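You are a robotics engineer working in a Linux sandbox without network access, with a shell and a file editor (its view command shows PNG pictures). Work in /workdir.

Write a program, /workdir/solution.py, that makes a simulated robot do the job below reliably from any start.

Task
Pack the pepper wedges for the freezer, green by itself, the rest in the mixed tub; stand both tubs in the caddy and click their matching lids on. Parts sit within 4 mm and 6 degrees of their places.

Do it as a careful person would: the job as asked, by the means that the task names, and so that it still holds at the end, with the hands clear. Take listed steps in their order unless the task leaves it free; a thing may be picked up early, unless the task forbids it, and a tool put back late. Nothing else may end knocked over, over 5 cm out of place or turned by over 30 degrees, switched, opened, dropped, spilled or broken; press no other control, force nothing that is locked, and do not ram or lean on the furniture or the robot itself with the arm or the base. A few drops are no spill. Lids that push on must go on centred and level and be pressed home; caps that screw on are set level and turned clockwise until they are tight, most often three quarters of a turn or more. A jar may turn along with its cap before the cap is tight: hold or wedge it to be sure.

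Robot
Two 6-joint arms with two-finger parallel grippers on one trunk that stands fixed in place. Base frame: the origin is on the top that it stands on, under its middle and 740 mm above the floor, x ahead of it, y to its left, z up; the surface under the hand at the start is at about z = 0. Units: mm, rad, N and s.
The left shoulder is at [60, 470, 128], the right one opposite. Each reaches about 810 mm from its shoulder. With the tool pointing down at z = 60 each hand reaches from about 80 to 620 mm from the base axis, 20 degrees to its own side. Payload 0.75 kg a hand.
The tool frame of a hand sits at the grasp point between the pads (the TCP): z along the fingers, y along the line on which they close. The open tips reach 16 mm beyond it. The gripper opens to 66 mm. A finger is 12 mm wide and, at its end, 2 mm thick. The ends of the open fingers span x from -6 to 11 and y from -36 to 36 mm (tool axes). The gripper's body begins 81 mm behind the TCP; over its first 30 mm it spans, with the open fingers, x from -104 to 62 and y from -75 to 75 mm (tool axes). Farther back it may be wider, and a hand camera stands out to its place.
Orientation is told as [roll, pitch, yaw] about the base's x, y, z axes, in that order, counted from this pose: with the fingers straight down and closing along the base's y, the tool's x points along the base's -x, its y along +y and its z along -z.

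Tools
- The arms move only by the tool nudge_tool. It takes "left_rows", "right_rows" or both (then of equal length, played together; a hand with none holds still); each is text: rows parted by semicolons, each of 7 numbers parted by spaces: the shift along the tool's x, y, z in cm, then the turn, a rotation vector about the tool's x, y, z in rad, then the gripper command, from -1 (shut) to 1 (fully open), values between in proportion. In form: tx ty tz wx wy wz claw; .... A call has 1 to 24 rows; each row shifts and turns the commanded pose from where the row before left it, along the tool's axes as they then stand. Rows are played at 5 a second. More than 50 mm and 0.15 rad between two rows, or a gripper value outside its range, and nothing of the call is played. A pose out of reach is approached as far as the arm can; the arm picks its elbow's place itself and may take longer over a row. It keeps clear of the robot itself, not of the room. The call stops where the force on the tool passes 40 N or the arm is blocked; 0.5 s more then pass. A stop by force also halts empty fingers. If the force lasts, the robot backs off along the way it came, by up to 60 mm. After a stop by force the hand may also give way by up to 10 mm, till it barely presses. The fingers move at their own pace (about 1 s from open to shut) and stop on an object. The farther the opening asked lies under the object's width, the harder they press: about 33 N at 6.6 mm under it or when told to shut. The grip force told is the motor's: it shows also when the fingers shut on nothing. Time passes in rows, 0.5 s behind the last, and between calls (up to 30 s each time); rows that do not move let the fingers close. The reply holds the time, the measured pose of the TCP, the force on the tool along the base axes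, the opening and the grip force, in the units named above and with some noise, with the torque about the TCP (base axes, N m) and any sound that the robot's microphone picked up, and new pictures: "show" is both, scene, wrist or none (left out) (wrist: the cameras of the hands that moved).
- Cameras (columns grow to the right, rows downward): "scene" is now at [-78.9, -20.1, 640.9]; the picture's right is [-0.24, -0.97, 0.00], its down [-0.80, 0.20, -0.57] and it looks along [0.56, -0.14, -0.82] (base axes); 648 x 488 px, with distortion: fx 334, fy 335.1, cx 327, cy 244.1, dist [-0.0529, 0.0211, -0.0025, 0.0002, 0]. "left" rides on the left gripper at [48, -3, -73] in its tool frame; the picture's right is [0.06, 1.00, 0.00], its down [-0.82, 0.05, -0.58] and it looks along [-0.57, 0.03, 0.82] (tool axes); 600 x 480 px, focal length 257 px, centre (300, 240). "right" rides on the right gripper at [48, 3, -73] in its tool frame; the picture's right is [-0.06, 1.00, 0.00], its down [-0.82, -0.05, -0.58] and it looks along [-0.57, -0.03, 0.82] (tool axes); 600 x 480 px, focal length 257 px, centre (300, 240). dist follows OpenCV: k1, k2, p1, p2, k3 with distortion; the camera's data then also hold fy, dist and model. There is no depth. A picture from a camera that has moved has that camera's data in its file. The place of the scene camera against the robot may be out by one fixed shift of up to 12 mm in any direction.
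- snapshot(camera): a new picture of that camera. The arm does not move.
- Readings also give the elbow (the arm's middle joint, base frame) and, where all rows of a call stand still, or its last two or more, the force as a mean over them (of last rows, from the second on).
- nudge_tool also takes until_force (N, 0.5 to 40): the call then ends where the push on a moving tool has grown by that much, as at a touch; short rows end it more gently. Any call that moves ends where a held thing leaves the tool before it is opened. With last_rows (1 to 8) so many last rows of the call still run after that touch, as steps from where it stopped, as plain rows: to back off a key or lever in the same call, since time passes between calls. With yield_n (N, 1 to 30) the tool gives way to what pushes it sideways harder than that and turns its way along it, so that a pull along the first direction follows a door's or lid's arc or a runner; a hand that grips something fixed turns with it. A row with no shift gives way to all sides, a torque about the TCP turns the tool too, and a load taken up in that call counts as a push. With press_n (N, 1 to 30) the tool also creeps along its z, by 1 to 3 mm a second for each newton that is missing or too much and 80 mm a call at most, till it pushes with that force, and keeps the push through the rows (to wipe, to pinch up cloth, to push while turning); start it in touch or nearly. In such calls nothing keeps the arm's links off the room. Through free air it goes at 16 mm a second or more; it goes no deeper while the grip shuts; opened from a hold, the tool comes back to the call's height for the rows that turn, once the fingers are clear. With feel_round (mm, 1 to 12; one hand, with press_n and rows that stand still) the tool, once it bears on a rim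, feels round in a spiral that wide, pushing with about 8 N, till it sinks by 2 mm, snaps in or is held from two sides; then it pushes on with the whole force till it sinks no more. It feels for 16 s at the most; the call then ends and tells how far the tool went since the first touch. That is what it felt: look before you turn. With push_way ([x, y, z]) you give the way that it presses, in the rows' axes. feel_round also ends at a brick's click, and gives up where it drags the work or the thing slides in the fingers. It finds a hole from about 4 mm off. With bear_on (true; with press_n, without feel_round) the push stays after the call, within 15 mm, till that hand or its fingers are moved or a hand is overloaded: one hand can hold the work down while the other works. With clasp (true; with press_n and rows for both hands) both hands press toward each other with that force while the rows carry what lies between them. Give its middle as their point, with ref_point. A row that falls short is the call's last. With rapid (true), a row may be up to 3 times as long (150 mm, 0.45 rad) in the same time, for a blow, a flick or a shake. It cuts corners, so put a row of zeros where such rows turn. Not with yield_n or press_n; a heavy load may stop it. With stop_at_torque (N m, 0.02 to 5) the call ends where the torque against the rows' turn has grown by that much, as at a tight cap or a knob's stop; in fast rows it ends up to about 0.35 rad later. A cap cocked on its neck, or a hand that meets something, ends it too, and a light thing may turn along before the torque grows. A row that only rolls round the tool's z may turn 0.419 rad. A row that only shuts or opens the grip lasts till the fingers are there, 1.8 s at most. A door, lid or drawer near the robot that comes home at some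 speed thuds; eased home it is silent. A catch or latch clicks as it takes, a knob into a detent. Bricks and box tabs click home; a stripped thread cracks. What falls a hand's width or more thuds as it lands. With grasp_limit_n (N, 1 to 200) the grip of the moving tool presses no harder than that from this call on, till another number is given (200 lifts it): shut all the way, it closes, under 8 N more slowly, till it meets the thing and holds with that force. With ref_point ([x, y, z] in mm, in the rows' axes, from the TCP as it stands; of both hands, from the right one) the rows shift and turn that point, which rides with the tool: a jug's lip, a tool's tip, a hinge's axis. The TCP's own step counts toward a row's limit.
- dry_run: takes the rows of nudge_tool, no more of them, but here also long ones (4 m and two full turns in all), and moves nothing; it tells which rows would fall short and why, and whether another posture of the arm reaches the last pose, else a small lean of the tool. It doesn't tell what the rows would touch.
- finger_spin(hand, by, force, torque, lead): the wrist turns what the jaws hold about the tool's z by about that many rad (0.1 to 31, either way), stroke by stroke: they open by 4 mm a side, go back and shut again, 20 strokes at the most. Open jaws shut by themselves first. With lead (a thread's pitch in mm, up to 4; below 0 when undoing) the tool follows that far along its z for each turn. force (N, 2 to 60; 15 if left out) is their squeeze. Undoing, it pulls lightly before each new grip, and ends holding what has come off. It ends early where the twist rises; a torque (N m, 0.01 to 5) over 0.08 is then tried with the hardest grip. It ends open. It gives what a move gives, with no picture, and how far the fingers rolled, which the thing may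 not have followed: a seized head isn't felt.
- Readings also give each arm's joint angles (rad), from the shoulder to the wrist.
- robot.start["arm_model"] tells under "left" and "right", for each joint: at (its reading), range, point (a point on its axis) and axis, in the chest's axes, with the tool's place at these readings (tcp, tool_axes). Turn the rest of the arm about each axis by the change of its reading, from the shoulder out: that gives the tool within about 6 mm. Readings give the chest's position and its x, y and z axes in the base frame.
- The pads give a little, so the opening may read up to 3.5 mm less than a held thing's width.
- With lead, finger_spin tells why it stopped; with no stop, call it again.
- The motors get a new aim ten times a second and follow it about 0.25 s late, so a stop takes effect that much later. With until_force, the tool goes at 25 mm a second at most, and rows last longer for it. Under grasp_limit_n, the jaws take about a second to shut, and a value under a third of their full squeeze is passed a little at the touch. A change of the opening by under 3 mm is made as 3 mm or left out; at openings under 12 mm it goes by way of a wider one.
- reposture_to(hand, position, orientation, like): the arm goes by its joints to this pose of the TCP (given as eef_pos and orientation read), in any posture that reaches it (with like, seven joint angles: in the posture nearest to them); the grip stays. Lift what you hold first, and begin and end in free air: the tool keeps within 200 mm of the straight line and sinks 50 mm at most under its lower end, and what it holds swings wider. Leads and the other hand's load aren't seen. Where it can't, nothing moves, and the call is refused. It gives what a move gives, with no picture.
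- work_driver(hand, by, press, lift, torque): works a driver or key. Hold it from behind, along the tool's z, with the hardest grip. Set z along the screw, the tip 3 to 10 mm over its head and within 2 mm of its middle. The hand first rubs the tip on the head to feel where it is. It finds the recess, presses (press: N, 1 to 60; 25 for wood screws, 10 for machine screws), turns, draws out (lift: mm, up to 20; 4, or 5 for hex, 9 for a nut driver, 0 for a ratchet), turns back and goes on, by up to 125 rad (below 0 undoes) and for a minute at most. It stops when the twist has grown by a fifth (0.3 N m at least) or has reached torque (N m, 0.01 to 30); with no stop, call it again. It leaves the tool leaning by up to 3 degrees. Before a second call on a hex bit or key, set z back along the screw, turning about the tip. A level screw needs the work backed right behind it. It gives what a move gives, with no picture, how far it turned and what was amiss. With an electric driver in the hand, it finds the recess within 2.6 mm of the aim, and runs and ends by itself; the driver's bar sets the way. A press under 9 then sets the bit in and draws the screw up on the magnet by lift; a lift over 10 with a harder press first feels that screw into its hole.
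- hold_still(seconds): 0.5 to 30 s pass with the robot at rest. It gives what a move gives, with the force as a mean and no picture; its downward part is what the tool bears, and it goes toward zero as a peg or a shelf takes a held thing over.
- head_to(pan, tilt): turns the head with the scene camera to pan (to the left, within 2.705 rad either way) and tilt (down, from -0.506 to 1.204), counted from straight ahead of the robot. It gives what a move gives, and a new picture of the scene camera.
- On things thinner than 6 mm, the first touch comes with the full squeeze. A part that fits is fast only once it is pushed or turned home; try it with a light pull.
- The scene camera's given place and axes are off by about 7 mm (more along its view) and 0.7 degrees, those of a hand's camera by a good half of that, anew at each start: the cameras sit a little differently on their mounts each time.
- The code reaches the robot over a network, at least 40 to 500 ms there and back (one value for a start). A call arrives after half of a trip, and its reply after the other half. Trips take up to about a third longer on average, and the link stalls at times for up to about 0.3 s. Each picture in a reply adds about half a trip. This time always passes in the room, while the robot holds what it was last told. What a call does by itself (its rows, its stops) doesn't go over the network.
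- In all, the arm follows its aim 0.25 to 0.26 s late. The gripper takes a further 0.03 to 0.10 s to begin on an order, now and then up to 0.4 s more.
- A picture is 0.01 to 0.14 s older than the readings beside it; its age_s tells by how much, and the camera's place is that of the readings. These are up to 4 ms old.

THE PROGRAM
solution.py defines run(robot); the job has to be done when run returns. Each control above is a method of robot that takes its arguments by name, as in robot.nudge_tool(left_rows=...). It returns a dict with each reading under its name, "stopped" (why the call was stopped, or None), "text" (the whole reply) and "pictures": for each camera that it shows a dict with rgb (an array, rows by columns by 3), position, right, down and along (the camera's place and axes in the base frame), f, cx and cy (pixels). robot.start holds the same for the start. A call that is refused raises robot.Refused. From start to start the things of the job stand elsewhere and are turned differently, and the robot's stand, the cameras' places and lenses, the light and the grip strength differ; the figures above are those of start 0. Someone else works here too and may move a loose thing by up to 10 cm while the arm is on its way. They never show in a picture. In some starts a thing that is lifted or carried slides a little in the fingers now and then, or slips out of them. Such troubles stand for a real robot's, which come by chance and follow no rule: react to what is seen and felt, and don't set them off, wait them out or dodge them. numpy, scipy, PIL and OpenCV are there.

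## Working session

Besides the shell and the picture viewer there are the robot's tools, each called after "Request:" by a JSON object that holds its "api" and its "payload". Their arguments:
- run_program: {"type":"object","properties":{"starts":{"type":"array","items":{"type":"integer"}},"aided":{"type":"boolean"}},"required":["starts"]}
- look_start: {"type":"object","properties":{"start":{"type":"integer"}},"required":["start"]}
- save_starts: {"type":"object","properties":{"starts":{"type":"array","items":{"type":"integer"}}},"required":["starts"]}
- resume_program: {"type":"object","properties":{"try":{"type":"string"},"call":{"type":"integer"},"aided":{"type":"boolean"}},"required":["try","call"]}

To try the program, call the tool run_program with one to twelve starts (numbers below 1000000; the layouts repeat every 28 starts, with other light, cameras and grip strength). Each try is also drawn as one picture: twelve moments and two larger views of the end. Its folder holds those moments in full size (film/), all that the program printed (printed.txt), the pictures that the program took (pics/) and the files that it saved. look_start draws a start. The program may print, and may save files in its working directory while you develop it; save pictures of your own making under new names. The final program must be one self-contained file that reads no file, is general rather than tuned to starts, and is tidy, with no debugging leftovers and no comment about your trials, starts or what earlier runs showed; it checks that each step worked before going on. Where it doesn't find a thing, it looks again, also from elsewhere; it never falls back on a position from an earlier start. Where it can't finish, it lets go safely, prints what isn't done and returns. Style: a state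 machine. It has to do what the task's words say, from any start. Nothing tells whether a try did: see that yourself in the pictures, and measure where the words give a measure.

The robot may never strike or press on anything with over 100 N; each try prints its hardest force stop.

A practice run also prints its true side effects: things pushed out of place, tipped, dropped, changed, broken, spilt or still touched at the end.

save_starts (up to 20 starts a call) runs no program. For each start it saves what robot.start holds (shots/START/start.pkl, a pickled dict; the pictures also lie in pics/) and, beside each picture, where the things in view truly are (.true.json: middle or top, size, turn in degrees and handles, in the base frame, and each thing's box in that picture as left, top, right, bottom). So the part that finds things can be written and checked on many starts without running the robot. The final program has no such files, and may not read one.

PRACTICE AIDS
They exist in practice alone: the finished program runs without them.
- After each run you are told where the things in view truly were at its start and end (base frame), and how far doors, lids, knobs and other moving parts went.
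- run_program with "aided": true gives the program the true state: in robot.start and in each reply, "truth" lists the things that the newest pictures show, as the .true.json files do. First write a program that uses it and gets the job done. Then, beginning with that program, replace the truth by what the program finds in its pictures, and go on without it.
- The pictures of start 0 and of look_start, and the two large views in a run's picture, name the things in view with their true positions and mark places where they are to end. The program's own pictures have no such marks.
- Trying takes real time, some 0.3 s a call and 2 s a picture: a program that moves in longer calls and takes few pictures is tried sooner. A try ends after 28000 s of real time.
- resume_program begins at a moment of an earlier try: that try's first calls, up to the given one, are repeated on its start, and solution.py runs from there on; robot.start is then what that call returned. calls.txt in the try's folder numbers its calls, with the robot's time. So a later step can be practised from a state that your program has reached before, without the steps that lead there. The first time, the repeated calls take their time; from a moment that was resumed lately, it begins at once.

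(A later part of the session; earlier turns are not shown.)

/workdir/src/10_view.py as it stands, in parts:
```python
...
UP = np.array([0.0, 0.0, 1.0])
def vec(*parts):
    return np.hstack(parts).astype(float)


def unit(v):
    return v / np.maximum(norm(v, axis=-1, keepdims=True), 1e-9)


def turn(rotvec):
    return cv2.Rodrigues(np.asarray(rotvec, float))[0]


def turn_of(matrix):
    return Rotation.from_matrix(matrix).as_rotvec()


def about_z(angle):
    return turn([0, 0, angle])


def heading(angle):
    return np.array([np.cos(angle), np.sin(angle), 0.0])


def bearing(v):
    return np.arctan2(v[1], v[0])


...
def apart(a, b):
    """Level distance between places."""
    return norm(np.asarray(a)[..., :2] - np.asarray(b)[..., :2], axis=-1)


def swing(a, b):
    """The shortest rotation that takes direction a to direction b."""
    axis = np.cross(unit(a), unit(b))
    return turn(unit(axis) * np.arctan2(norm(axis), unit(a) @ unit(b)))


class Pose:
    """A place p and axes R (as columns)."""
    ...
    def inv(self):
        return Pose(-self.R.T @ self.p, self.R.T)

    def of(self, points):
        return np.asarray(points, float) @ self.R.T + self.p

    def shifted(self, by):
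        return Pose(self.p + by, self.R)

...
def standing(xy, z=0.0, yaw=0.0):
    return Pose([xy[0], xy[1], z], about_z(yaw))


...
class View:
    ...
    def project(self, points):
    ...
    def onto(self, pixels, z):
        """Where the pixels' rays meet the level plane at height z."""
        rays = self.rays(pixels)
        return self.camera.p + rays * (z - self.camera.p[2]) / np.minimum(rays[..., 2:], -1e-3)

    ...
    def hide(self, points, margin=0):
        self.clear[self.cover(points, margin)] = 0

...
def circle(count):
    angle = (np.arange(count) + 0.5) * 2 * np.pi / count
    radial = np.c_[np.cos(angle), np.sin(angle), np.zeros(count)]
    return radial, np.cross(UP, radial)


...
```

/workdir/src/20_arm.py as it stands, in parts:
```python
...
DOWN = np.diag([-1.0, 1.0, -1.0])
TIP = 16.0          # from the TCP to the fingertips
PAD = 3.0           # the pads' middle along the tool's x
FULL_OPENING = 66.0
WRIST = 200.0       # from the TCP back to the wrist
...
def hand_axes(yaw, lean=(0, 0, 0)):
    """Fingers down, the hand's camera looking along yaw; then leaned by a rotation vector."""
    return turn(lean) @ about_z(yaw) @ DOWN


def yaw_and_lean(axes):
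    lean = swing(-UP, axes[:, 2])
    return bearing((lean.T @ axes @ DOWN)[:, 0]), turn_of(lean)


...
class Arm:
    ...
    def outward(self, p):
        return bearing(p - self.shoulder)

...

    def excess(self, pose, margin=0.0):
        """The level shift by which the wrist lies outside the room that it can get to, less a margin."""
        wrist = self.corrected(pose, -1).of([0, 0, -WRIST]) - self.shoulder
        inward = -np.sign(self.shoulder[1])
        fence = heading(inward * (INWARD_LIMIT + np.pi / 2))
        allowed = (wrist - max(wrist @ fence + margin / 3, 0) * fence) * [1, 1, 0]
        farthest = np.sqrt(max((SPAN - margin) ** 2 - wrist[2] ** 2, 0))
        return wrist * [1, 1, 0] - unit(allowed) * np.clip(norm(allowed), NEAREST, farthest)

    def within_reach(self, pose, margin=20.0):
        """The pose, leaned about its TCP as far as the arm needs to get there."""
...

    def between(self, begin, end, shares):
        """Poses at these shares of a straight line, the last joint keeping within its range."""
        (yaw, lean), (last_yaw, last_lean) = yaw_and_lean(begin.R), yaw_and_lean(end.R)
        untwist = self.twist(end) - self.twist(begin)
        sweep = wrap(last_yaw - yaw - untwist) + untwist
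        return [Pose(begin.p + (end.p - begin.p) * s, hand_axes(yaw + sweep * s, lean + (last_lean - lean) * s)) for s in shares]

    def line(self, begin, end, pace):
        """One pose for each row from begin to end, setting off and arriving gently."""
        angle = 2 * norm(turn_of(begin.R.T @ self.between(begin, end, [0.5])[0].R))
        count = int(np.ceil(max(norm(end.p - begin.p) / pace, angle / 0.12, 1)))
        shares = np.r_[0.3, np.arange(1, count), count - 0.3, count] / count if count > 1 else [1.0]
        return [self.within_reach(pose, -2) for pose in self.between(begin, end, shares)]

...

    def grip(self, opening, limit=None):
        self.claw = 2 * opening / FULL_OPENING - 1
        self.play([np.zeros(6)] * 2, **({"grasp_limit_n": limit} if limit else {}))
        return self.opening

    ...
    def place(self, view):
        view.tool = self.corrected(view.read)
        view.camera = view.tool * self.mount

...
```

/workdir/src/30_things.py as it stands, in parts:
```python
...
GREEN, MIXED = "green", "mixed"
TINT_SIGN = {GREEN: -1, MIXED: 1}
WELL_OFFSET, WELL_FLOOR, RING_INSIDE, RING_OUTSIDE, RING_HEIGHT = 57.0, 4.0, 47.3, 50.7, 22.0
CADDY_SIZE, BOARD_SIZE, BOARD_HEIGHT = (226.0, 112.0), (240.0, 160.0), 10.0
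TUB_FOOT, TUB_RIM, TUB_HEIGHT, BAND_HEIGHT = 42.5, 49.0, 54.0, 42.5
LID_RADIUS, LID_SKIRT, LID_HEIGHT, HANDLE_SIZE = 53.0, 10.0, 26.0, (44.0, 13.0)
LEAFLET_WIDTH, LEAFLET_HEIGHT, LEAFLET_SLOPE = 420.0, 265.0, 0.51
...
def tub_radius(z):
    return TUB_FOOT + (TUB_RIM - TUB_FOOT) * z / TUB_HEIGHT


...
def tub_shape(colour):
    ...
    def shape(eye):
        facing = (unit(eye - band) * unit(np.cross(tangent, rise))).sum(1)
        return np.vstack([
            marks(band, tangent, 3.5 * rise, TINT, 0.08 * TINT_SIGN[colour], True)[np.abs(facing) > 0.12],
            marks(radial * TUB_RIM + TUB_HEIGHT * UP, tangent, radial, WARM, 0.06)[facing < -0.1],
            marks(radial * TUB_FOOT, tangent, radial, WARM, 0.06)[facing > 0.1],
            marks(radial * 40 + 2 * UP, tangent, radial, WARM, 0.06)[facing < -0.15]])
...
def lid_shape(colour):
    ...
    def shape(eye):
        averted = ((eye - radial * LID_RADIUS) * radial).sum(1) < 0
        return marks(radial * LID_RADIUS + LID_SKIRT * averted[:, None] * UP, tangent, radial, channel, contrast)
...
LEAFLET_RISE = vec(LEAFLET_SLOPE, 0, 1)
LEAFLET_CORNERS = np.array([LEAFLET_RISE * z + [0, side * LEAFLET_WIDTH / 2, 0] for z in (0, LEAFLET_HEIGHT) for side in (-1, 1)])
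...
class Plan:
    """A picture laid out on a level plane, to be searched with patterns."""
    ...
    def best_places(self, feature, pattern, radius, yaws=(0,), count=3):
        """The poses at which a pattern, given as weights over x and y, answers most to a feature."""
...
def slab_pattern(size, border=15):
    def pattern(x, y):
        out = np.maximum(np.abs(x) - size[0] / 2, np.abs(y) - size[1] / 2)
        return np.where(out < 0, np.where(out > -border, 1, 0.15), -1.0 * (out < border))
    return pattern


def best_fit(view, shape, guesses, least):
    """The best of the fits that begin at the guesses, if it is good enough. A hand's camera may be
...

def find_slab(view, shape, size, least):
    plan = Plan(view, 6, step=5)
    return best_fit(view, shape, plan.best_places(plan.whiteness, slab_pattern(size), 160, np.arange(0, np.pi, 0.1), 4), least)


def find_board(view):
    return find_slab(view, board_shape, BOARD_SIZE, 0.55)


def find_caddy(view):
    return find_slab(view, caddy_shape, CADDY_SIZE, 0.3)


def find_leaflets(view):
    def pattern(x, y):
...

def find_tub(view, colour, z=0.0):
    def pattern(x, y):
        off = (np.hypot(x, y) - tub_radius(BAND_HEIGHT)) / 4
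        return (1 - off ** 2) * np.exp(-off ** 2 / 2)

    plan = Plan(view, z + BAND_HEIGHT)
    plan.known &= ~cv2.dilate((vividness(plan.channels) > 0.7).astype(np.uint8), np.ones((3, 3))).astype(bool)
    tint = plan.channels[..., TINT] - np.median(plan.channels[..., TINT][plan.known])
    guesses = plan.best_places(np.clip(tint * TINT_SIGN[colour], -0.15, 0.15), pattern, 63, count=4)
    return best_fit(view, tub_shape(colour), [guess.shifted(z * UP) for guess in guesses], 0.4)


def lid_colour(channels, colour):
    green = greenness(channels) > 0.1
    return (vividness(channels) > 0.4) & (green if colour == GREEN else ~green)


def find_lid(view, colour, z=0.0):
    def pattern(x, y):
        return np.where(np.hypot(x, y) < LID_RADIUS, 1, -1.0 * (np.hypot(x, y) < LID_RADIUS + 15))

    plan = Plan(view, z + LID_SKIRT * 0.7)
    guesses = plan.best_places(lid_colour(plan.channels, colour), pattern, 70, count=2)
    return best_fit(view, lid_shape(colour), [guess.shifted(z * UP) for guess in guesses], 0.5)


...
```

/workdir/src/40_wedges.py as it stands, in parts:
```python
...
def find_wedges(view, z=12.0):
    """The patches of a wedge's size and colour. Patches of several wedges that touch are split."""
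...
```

```bash
cd /workdir && python3 - <<'EOF'
import re
p='src/20_arm.py'; s=open(p).read()
s=s.replace('''    """Fingers down, the hand's camera looking along yaw; then leaned by a rotation vector."""
    return turn(lean) @ about_z(yaw) @ DOWN


def yaw_and_lean(axes):
    lean = swing(-UP, axes[:, 2])
    return bearing((lean.T @ axes @ DOWN)[:, 0]), turn_of(lean)
''','''    """Fingers down and leaned by a rotation vector; then turned till the hand's camera looks along yaw."""
    return about_z(yaw) @ turn(lean) @ DOWN


def yaw_and_lean(axes):
    lean = swing(-UP, axes[:, 2])
    yaw = bearing((lean.T @ axes @ DOWN)[:, 0])
    return yaw, about_z(-yaw) @ turn_of(lean)
''')
s=s.replace('''    def excess(self, pose, margin=0.0):''','''    def overtwisted(self, pose):
        """Close to the arm's own base the hand has less room to turn."""
        return abs(self.twist(pose)) > (1.7 if apart(pose.of([0, 0, -WRIST]), self.shoulder) < 240 else 2.8)

    def excess(self, pose, margin=0.0):''')
s=s.replace('''    def between(self, begin, end, shares):''','''    def strain(self, pose):
        """A cost for how awkward a pose is for the arm."""
        return 0.12 * self.twist(pose) ** 2 + 50 * self.overtwisted(pose) + (norm(self.excess(pose, 20)) / 9) ** 2

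    def detour(self, pose):
        """A cost for turning the hand from where it is to a pose."""
        return min(abs(self.twist(pose) - self.twist(self.pose)) + norm(yaw_and_lean(pose.R)[1] - yaw_and_lean(self.pose.R)[1]), 0.3) / 0.5

    def between(self, begin, end, shares):''')
s=s.replace('''    def grip(self, opening, limit=None):
        self.claw = 2 * opening / FULL_OPENING - 1
''','''    def spread(self, opening):
        """Sets the opening that the fingers take during the next move."""
        self.claw = 2 * min(opening, FULL_OPENING) / FULL_OPENING - 1

    def grip(self, opening, limit=None):
        self.spread(opening)
''')
open(p,'w').write(s)

p='src/30_things.py'; s=open(p).read()
s=s.replace('''def find_slab(view, shape, size, least):
    plan = Plan(view, 6, step=5)
    return best_fit(view, shape, plan.best_places(plan.whiteness, slab_pattern(size), 160, np.arange(0, np.pi, 0.1), 4), least)


def find_board(view):
    return find_slab(view, board_shape, BOARD_SIZE, 0.55)


def find_caddy(view):
    return find_slab(view, caddy_shape, CADDY_SIZE, 0.3)


''','''def slab_guesses(view, size):
    plan = Plan(view, 6, step=5)
    return plan.best_places(plan.whiteness, slab_pattern(size), 160, np.arange(0, np.pi, 0.1), 4)


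''')
s=s.replace('def find_tub(view, colour, z=0.0):','def tub_guesses(view, colour, z):')
s=s.replace('''    guesses = plan.best_places(np.clip(tint * TINT_SIGN[colour], -0.15, 0.15), pattern, 63, count=4)
    return best_fit(view, tub_shape(colour), [guess.shifted(z * UP) for guess in guesses], 0.4)
''','''    return plan.best_places(np.clip(tint * TINT_SIGN[colour], -0.15, 0.15), pattern, 63, count=4)
''')
s=s.replace('def find_lid(view, colour, z=0.0):','def lid_guesses(view, colour, z):')
s=s.replace('''    guesses = plan.best_places(lid_colour(plan.channels, colour), pattern, 70, count=2)
    return best_fit(view, lid_shape(colour), [guess.shifted(z * UP) for guess in guesses], 0.5)
''','''    return plan.best_places(lid_colour(plan.channels, colour), pattern, 70, count=2)
''')
open(p,'w').write(s)
EOF
cat > src/50_table.py <<'EOF'


# ----------------------------------------------------------------------------- the table

COLOURS = GREEN, MIXED
TRUNK_RADIUS = 65.0
ARM_FOOT = (105.0, 30.0), (72.0, 200.0)     # radius and height of its plate and of its column
LID_SEAT = 48.0                             # from a tub's bottom to that of its lid, clicked on
LOWEST_TRAVEL = 75


def hand_points(opening):
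    """Points on the outside of a hand, in its own axes."""
    fingers = [[x + spread * k, side * (opening / 2 + 2 + 0.47 * k), TIP - k]
               for x, spread in ((8, 0.19), (-2, -0.345)) for side in (-1, 1) for k in (0, 16, 32, 50, 70)]
    body = [[x, y, z] for x in np.linspace(-104, 62, 5) for y in np.linspace(-75, 75, 5) for z in (-81, -130)]
    return np.array(fingers + body + [[70, 0, -58]], float)


def drum_gap(points, centre, radius, top):
    side, above = apart(points, centre) - radius, points[..., 2] - top
    return np.hypot(np.maximum(side, 0), np.maximum(above, 0)) + np.minimum(np.maximum(side, above), 0)


def leaflet_gap(points):
    x, y, z = np.moveaxis(points, -1, 0)
    return np.max([(LEAFLET_SLOPE * z - x) / norm(LEAFLET_RISE), np.abs(y) - LEAFLET_WIDTH / 2, z - LEAFLET_HEIGHT, x - 200], 0)


class Thing:
    """A thing that is found by its outline. Its drums (x, radius, top) enclose what stands up from it,
    z is the height at which it should stand, and pose is where it was last seen."""

    def __init__(self, name, shape, guesses, least, drums, colour=None):
        self.name, self.shape, self.guesses, self.least, self.drums, self.colour = name, shape, guesses, least, drums, colour
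        self.pose, self.z = None, 0.0

    def refit(self, view):
        """Its fit near where it was last seen."""
        return self.pose and best_fit(view, self.shape, [self.pose], self.least)

    def find(self, view):
        """Its fit anywhere in the picture."""
        guesses = [guess.shifted(self.z * UP) for guess in self.guesses(view, self.z)]
        return best_fit(view, self.shape, guesses + [self.pose] * bool(self.pose), self.least)

    def note(self, view, fit):
        """Takes its place from a fit, trusting its known height more than the fit's."""
        self.pose = standing(view.onto(view.project(fit.pose.p), self.z), self.z, fit.pose.yaw)

    @property
    def hull(self):
        """Points round it, in its own axes."""
        return np.vstack([circle(12)[0] * radius + [x, 0, z] for x, radius, top in self.drums for z in (0, top)])


class Table:
    """Where the things on the top were last seen."""

    def __init__(self, shoulders):
        self.posts = [(vec(0, 0), TRUNK_RADIUS, 700.0)] + [(p, radius, top) for p in shoulders for radius, top in ARM_FOOT]
        self.board = Thing("board", board_shape, lambda view, z: slab_guesses(view, BOARD_SIZE), 0.5, [])
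        self.caddy = Thing("caddy", caddy_shape, lambda view, z: slab_guesses(view, CADDY_SIZE), 0.3,
                           [(x, RING_OUTSIDE + 1, RING_HEIGHT) for x in (-WELL_OFFSET, WELL_OFFSET)])
        self.tubs = {colour: Thing(f"{colour} tub", tub_shape(colour), lambda view, z, c=colour: tub_guesses(view, c, z), 0.4,
                                   [(0, TUB_RIM + 1, TUB_HEIGHT)], colour) for colour in COLOURS}
        self.lids = {colour: Thing(f"{colour} tub's lid", lid_shape(colour), lambda view, z, c=colour: lid_guesses(view, c, z), 0.5,
                                   [(0, LID_RADIUS + 1, LID_SKIRT), (0, HANDLE_SIZE[0] / 2, LID_HEIGHT)], colour) for colour in COLOURS}
        self.vessels = [*self.tubs.values(), *self.lids.values()]
        self.things = [self.board, self.caddy] + self.vessels
        self.leaflets, self.wedges = [], []

    def hide_leaflets(self, view):
        for leaflet in self.leaflets:
            corners = leaflet.of(LEAFLET_CORNERS)
            face = [corners[0] + a * (corners[1] - corners[0]) + b * (corners[2] - corners[0])
                    for a in np.linspace(0, 1, 15) for b in np.linspace(0.04, 1, 10)]
            ahead = [p for p in face if unit(p - view.camera.p) @ view.camera.R[:, 2] > 0.42]
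            if len(ahead) > 2:
                view.hide(ahead, 1)

    def loose_wedges(self, view):
        """The wedges in a picture that lie outside the tubs."""
        for thing in self.vessels:
            if thing.pose and view.tool is None:
                view.hide(thing.pose.of(thing.hull), 1)
        return [wedge for wedge in find_wedges(view) if self.room(wedge.p * [1, 1, 0], self.wedges + [self.caddy]) > -12]

    def floor(self, points, margin=0.0):
        """The height of the board, the caddy's plate or the top under the points."""
        height = np.zeros(np.shape(points)[:-1])
        for thing, size, top in ((self.caddy, CADDY_SIZE, WELL_FLOOR), (self.board, BOARD_SIZE, BOARD_HEIGHT)):
            if thing.pose:
                height = np.where((np.abs(thing.pose.inv().of(points)[..., :2]) < np.divide(size, 2) + margin).all(-1), top, height)
        return height

    def room(self, points, skip=()):
        """How far each point is from the nearest thing that stands up from the top."""
        drums = self.posts + [(wedge.p, 16, wedge.p[2] + 10) for wedge in self.wedges if wedge not in skip]
        drums += [(thing.pose.of([x, 0, 0]), radius, thing.pose.p[2] + top)
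                  for thing in self.things if thing.pose and thing not in skip for x, radius, top in thing.drums]
        return np.min([drum_gap(points, *drum) for drum in drums] + [leaflet_gap(L.inv().of(points)) - 8 for L in self.leaflets], 0)

    def crowding(self, points, wanted, skip=()):
        """A cost for having less room round the points than is wanted."""
        return (2.5 * max(1 - self.room(points, skip).min() / wanted, 0)) ** 2

    def free_spots(self, radius, skip=()):
        """Places with a flat floor and nothing standing within the radius."""
        grid = np.array([[x, y, 0.0] for x in range(120, 480, 10) for y in range(-480, 220, 10)])
        grid[:, 2] = self.floor(grid)
        flat = self.floor(grid, 0.7 * radius) == self.floor(grid, -0.7 * radius)
        return grid[flat & (grid[:, 2] != WELL_FLOOR) & (self.room(grid * [1, 1, 0], skip) > radius)]

    def well(self, colour):
        """The floor of the well for a tub: the green one's is on the left, or the one that the other has left free."""
        wells = [self.caddy.pose.of([x, 0, WELL_FLOOR]) for x in (-WELL_OFFSET, WELL_OFFSET)]
        for tub in self.tubs.values():
            if tub.z:
                return (min if tub.colour == colour else max)(wells, key=lambda well: apart(well, tub.pose.p))
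        return (max if colour == GREEN else min)(wells, key=lambda well: well[1] + 0.2 * well[0])

    def route(self, arm, goal, points, skip=(), shun=None):
        """Poses that lead up, over and down to the goal, by the shortest way that leaves room round
        the points of the hand and its load, and does not pass over the shunned place."""
        begin, plans = arm.pose, []
        inward = -np.sign(arm.shoulder[1])
        stops = [arm.shoulder + r * heading(inward * angle) for r in (250, 340, 430) for angle in (0, 0.3, 0.6, 0.85, 1.1)]
        for height in range(LOWEST_TRAVEL, 200, 15):
            first, last = (pose.shifted(max(height - pose.p[2], 0) * UP) for pose in (begin, goal))
            if apart(begin.p, goal.p) < 30 and height == LOWEST_TRAVEL:
                plans.append([begin, goal])
            plans.append([first, last])
            plans += [[first] + [Pose(vec(stop[:2], height), about_z(arm.outward(stop) - arm.outward(pose.p)) @ pose.R)
                                 for pose in (begin, goal)] + [last] for stop in stops]

        def length(plan):
            corners = np.array([pose.p for pose in [begin] + plan + [goal]])
            return norm(np.diff(corners, axis=0) * [1, 1, 2], axis=1).sum() + 20 * len(plan)

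        def spare(plan):
            path = plan[:1] + [pose for a, b in zip(plan, plan[1:]) for pose in arm.line(a, b, 25)]
            room = self.room(np.array([pose.of(points) for pose in path]), skip).min(1)
            if shun is not None:
                room = np.minimum(room, [max(apart(pose.p, shun) - TUB_RIM, 8) for pose in path])
            room -= 30 * np.array([arm.overtwisted(pose) for pose in path])
            ends = [self.room(pose.shifted(150 * UP - pose.p * UP).of(points), skip).min() for pose in (begin, goal)]
            return room.min() - min(18, min(ends) - 3)

        best, most = None, -np.inf
        for plan in sorted(plans, key=length):
            margin = spare(plan)
            if margin > most:
                best, most = plan, margin
            if most >= 0:
                break
        return best + [goal] * (norm(best[-1].p - goal.p) > 0)
EOF
cat > src/60_grasps.py <<'EOF'


# ----------------------------------------------------------------------------- choosing poses

WEDGE_GRIPS = (1, 3.0, 0.0), (0, -3.5, 0.9), (2, 1.0, 2.5)      # the wedge's axis to close along, the pads' place on its z, a cost
PITCHES = 0.0, -0.14, 0.14, -0.28, 0.28, -0.42, 0.42
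TURNS = np.radians(np.arange(0, 360, 15))


def cheapest(options):
    """The option with the least cost, which each holds in its first place."""
    return min(options, key=lambda option: option[0])


def viewpoint(arm, table, place, height, points, skip=()):
    """A pose above a place, from which the hand's camera shows it."""
    options = []
    for twist in np.arange(-2.7, 2.71, 0.3):
        for back in (0, 25, 50):
            p = vec(place[:2], height) + back * unit(vec(300, arm.shoulder[1] / 2, 0) - place * [1, 1, 0])
            pose = arm.within_reach(Pose(p, hand_axes(arm.outward(place) + twist)))
            options.append((arm.strain(pose) + table.crowding(pose.of(points), 30, skip) + back / 15, pose))
    return cheapest(options)[1]


def lean_needed(arm, place):
    return arm.within_reach(Pose(vec(place[:2], 45), hand_axes(arm.outward(place)))).lean


def tips_on_floor(table, pose, widths, above):
    """The pose, moved along the fingers till at these widths their lowest tip is so far above its floor."""
    tips = pose.of([[x, side * width / 2, TIP] for x in (-2, 8) for side in (-1, 1) for width in widths])
    return pose * Pose([0, 0, (table.floor(tips, 4) + above - tips[:, 2]).max() / pose.R[2, 2]])


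def wedge_grasp(arm, table, wedge):
    """The best pose to take a wedge from, and the opening for it."""
    skin, options = wedge.pose.of(WEDGE_SKIN), []
    for axis, offset, cost in WEDGE_GRIPS:
        way = wedge.pose.R[:, axis]
        if abs(way[2]) > 0.65:
            continue
        across = unit(way * [1, 1, 0])
        middle, extent = wedge.pose.of([0, 0, offset]), skin @ across
        middle += across * ((extent.min() + extent.max()) / 2 - middle @ across)
        for flip in (-1, 1):
            upright = Pose(vec(middle[:2], 45), hand_axes(bearing(across) + flip * np.pi / 2))
            pose = arm.within_reach(upright)
            pose = pose.shifted(vec(middle[:2], wedge.p[2]) - pose.of([PAD, 0, TIP - 6]))
            for spare in (18, 10):
                width = np.ptp(extent)
                grasp = tips_on_floor(table, pose, (width, width + spare + 4), 2)
                bite = skin[:, 2].max() - grasp.of([[PAD, -width / 2, TIP], [PAD, width / 2, TIP]])[:, 2].max()
                total = cost + 6 * way[2] ** 2 + (18 - spare) / 10 + (max(11 - bite, 0) / (3 if axis else 2)) ** 2
                total += arm.strain(grasp) + arm.detour(grasp) + table.crowding(grasp.of(hand_points(width + spare)), 9, [wedge])
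                options.append((total, grasp, width + spare))
    return cheapest(options)[1:]


def release_in_tub(arm, tub, others, opening):
    """A pose with the fingers low in a tub, clear of its wall and away from the wedges already in it."""
    options, points = [], hand_points(opening)
    for x in range(-24, 25, 6):
        for y in range(-12, 13, 6):
            pose = Pose(tub.pose.p + (TIP + 23) * UP + arm.pose.R @ [x, y, 0] * [1, 1, 0], arm.pose.R)
            inside = tub.pose.inv().of(pose.of(points))
            inside = inside[inside[:, 2] < TUB_HEIGHT + 6]
            room = (tub_radius(inside[:, 2]) - apart(inside, vec(0, 0))).min()
            nearest = min([apart(pose.of([PAD, 0, TIP]), place) for place in others] + [30])
            options.append((max(11 - room, 0) - nearest / 6 - (0 if others else abs(x) / 30), pose))
    return cheapest(options)[1]


def tub_hold(flip, pitch):
    """The hand's pose in a tub's axes, with the wall between the pads."""
    taper = np.arctan2(TUB_RIM - TUB_FOOT, TUB_HEIGHT)
    axes = turn([0, taper, 0]) @ hand_axes(flip * np.pi / 2, [0, pitch, 0])
    return Pose(vec(tub_radius(45) - 1, 0, 45) - axes @ [PAD, 0, 6], axes)


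def lid_hold(pitch):
    """The hand's pose in a lid's axes, with the handle between the pads."""
    axes = hand_axes(0, [0, pitch, 0])
    return Pose(vec(0, 0, LID_SKIRT + 9 + 5 * abs(pitch)) - axes @ [PAD, 0, TIP - 6], axes)


def turned_options(arm, table, place, hold, opening, skip, turns=TURNS):
    """(cost, pose) for the hand that holds a round thing at a place, turned each way."""
    poses = [standing(place, place[2], yaw) * hold for yaw in turns]
    return [(arm.strain(pose) + table.crowding(pose.of(hand_points(opening)), 16, skip), pose) for pose in poses]


def easiest(arm, options):
    """The pose of the cheapest option, the turn from where the hand is counted in."""
    return cheapest([(cost + arm.detour(pose), pose) for cost, pose in options])[1]
EOF
```

```text
(no output)
```

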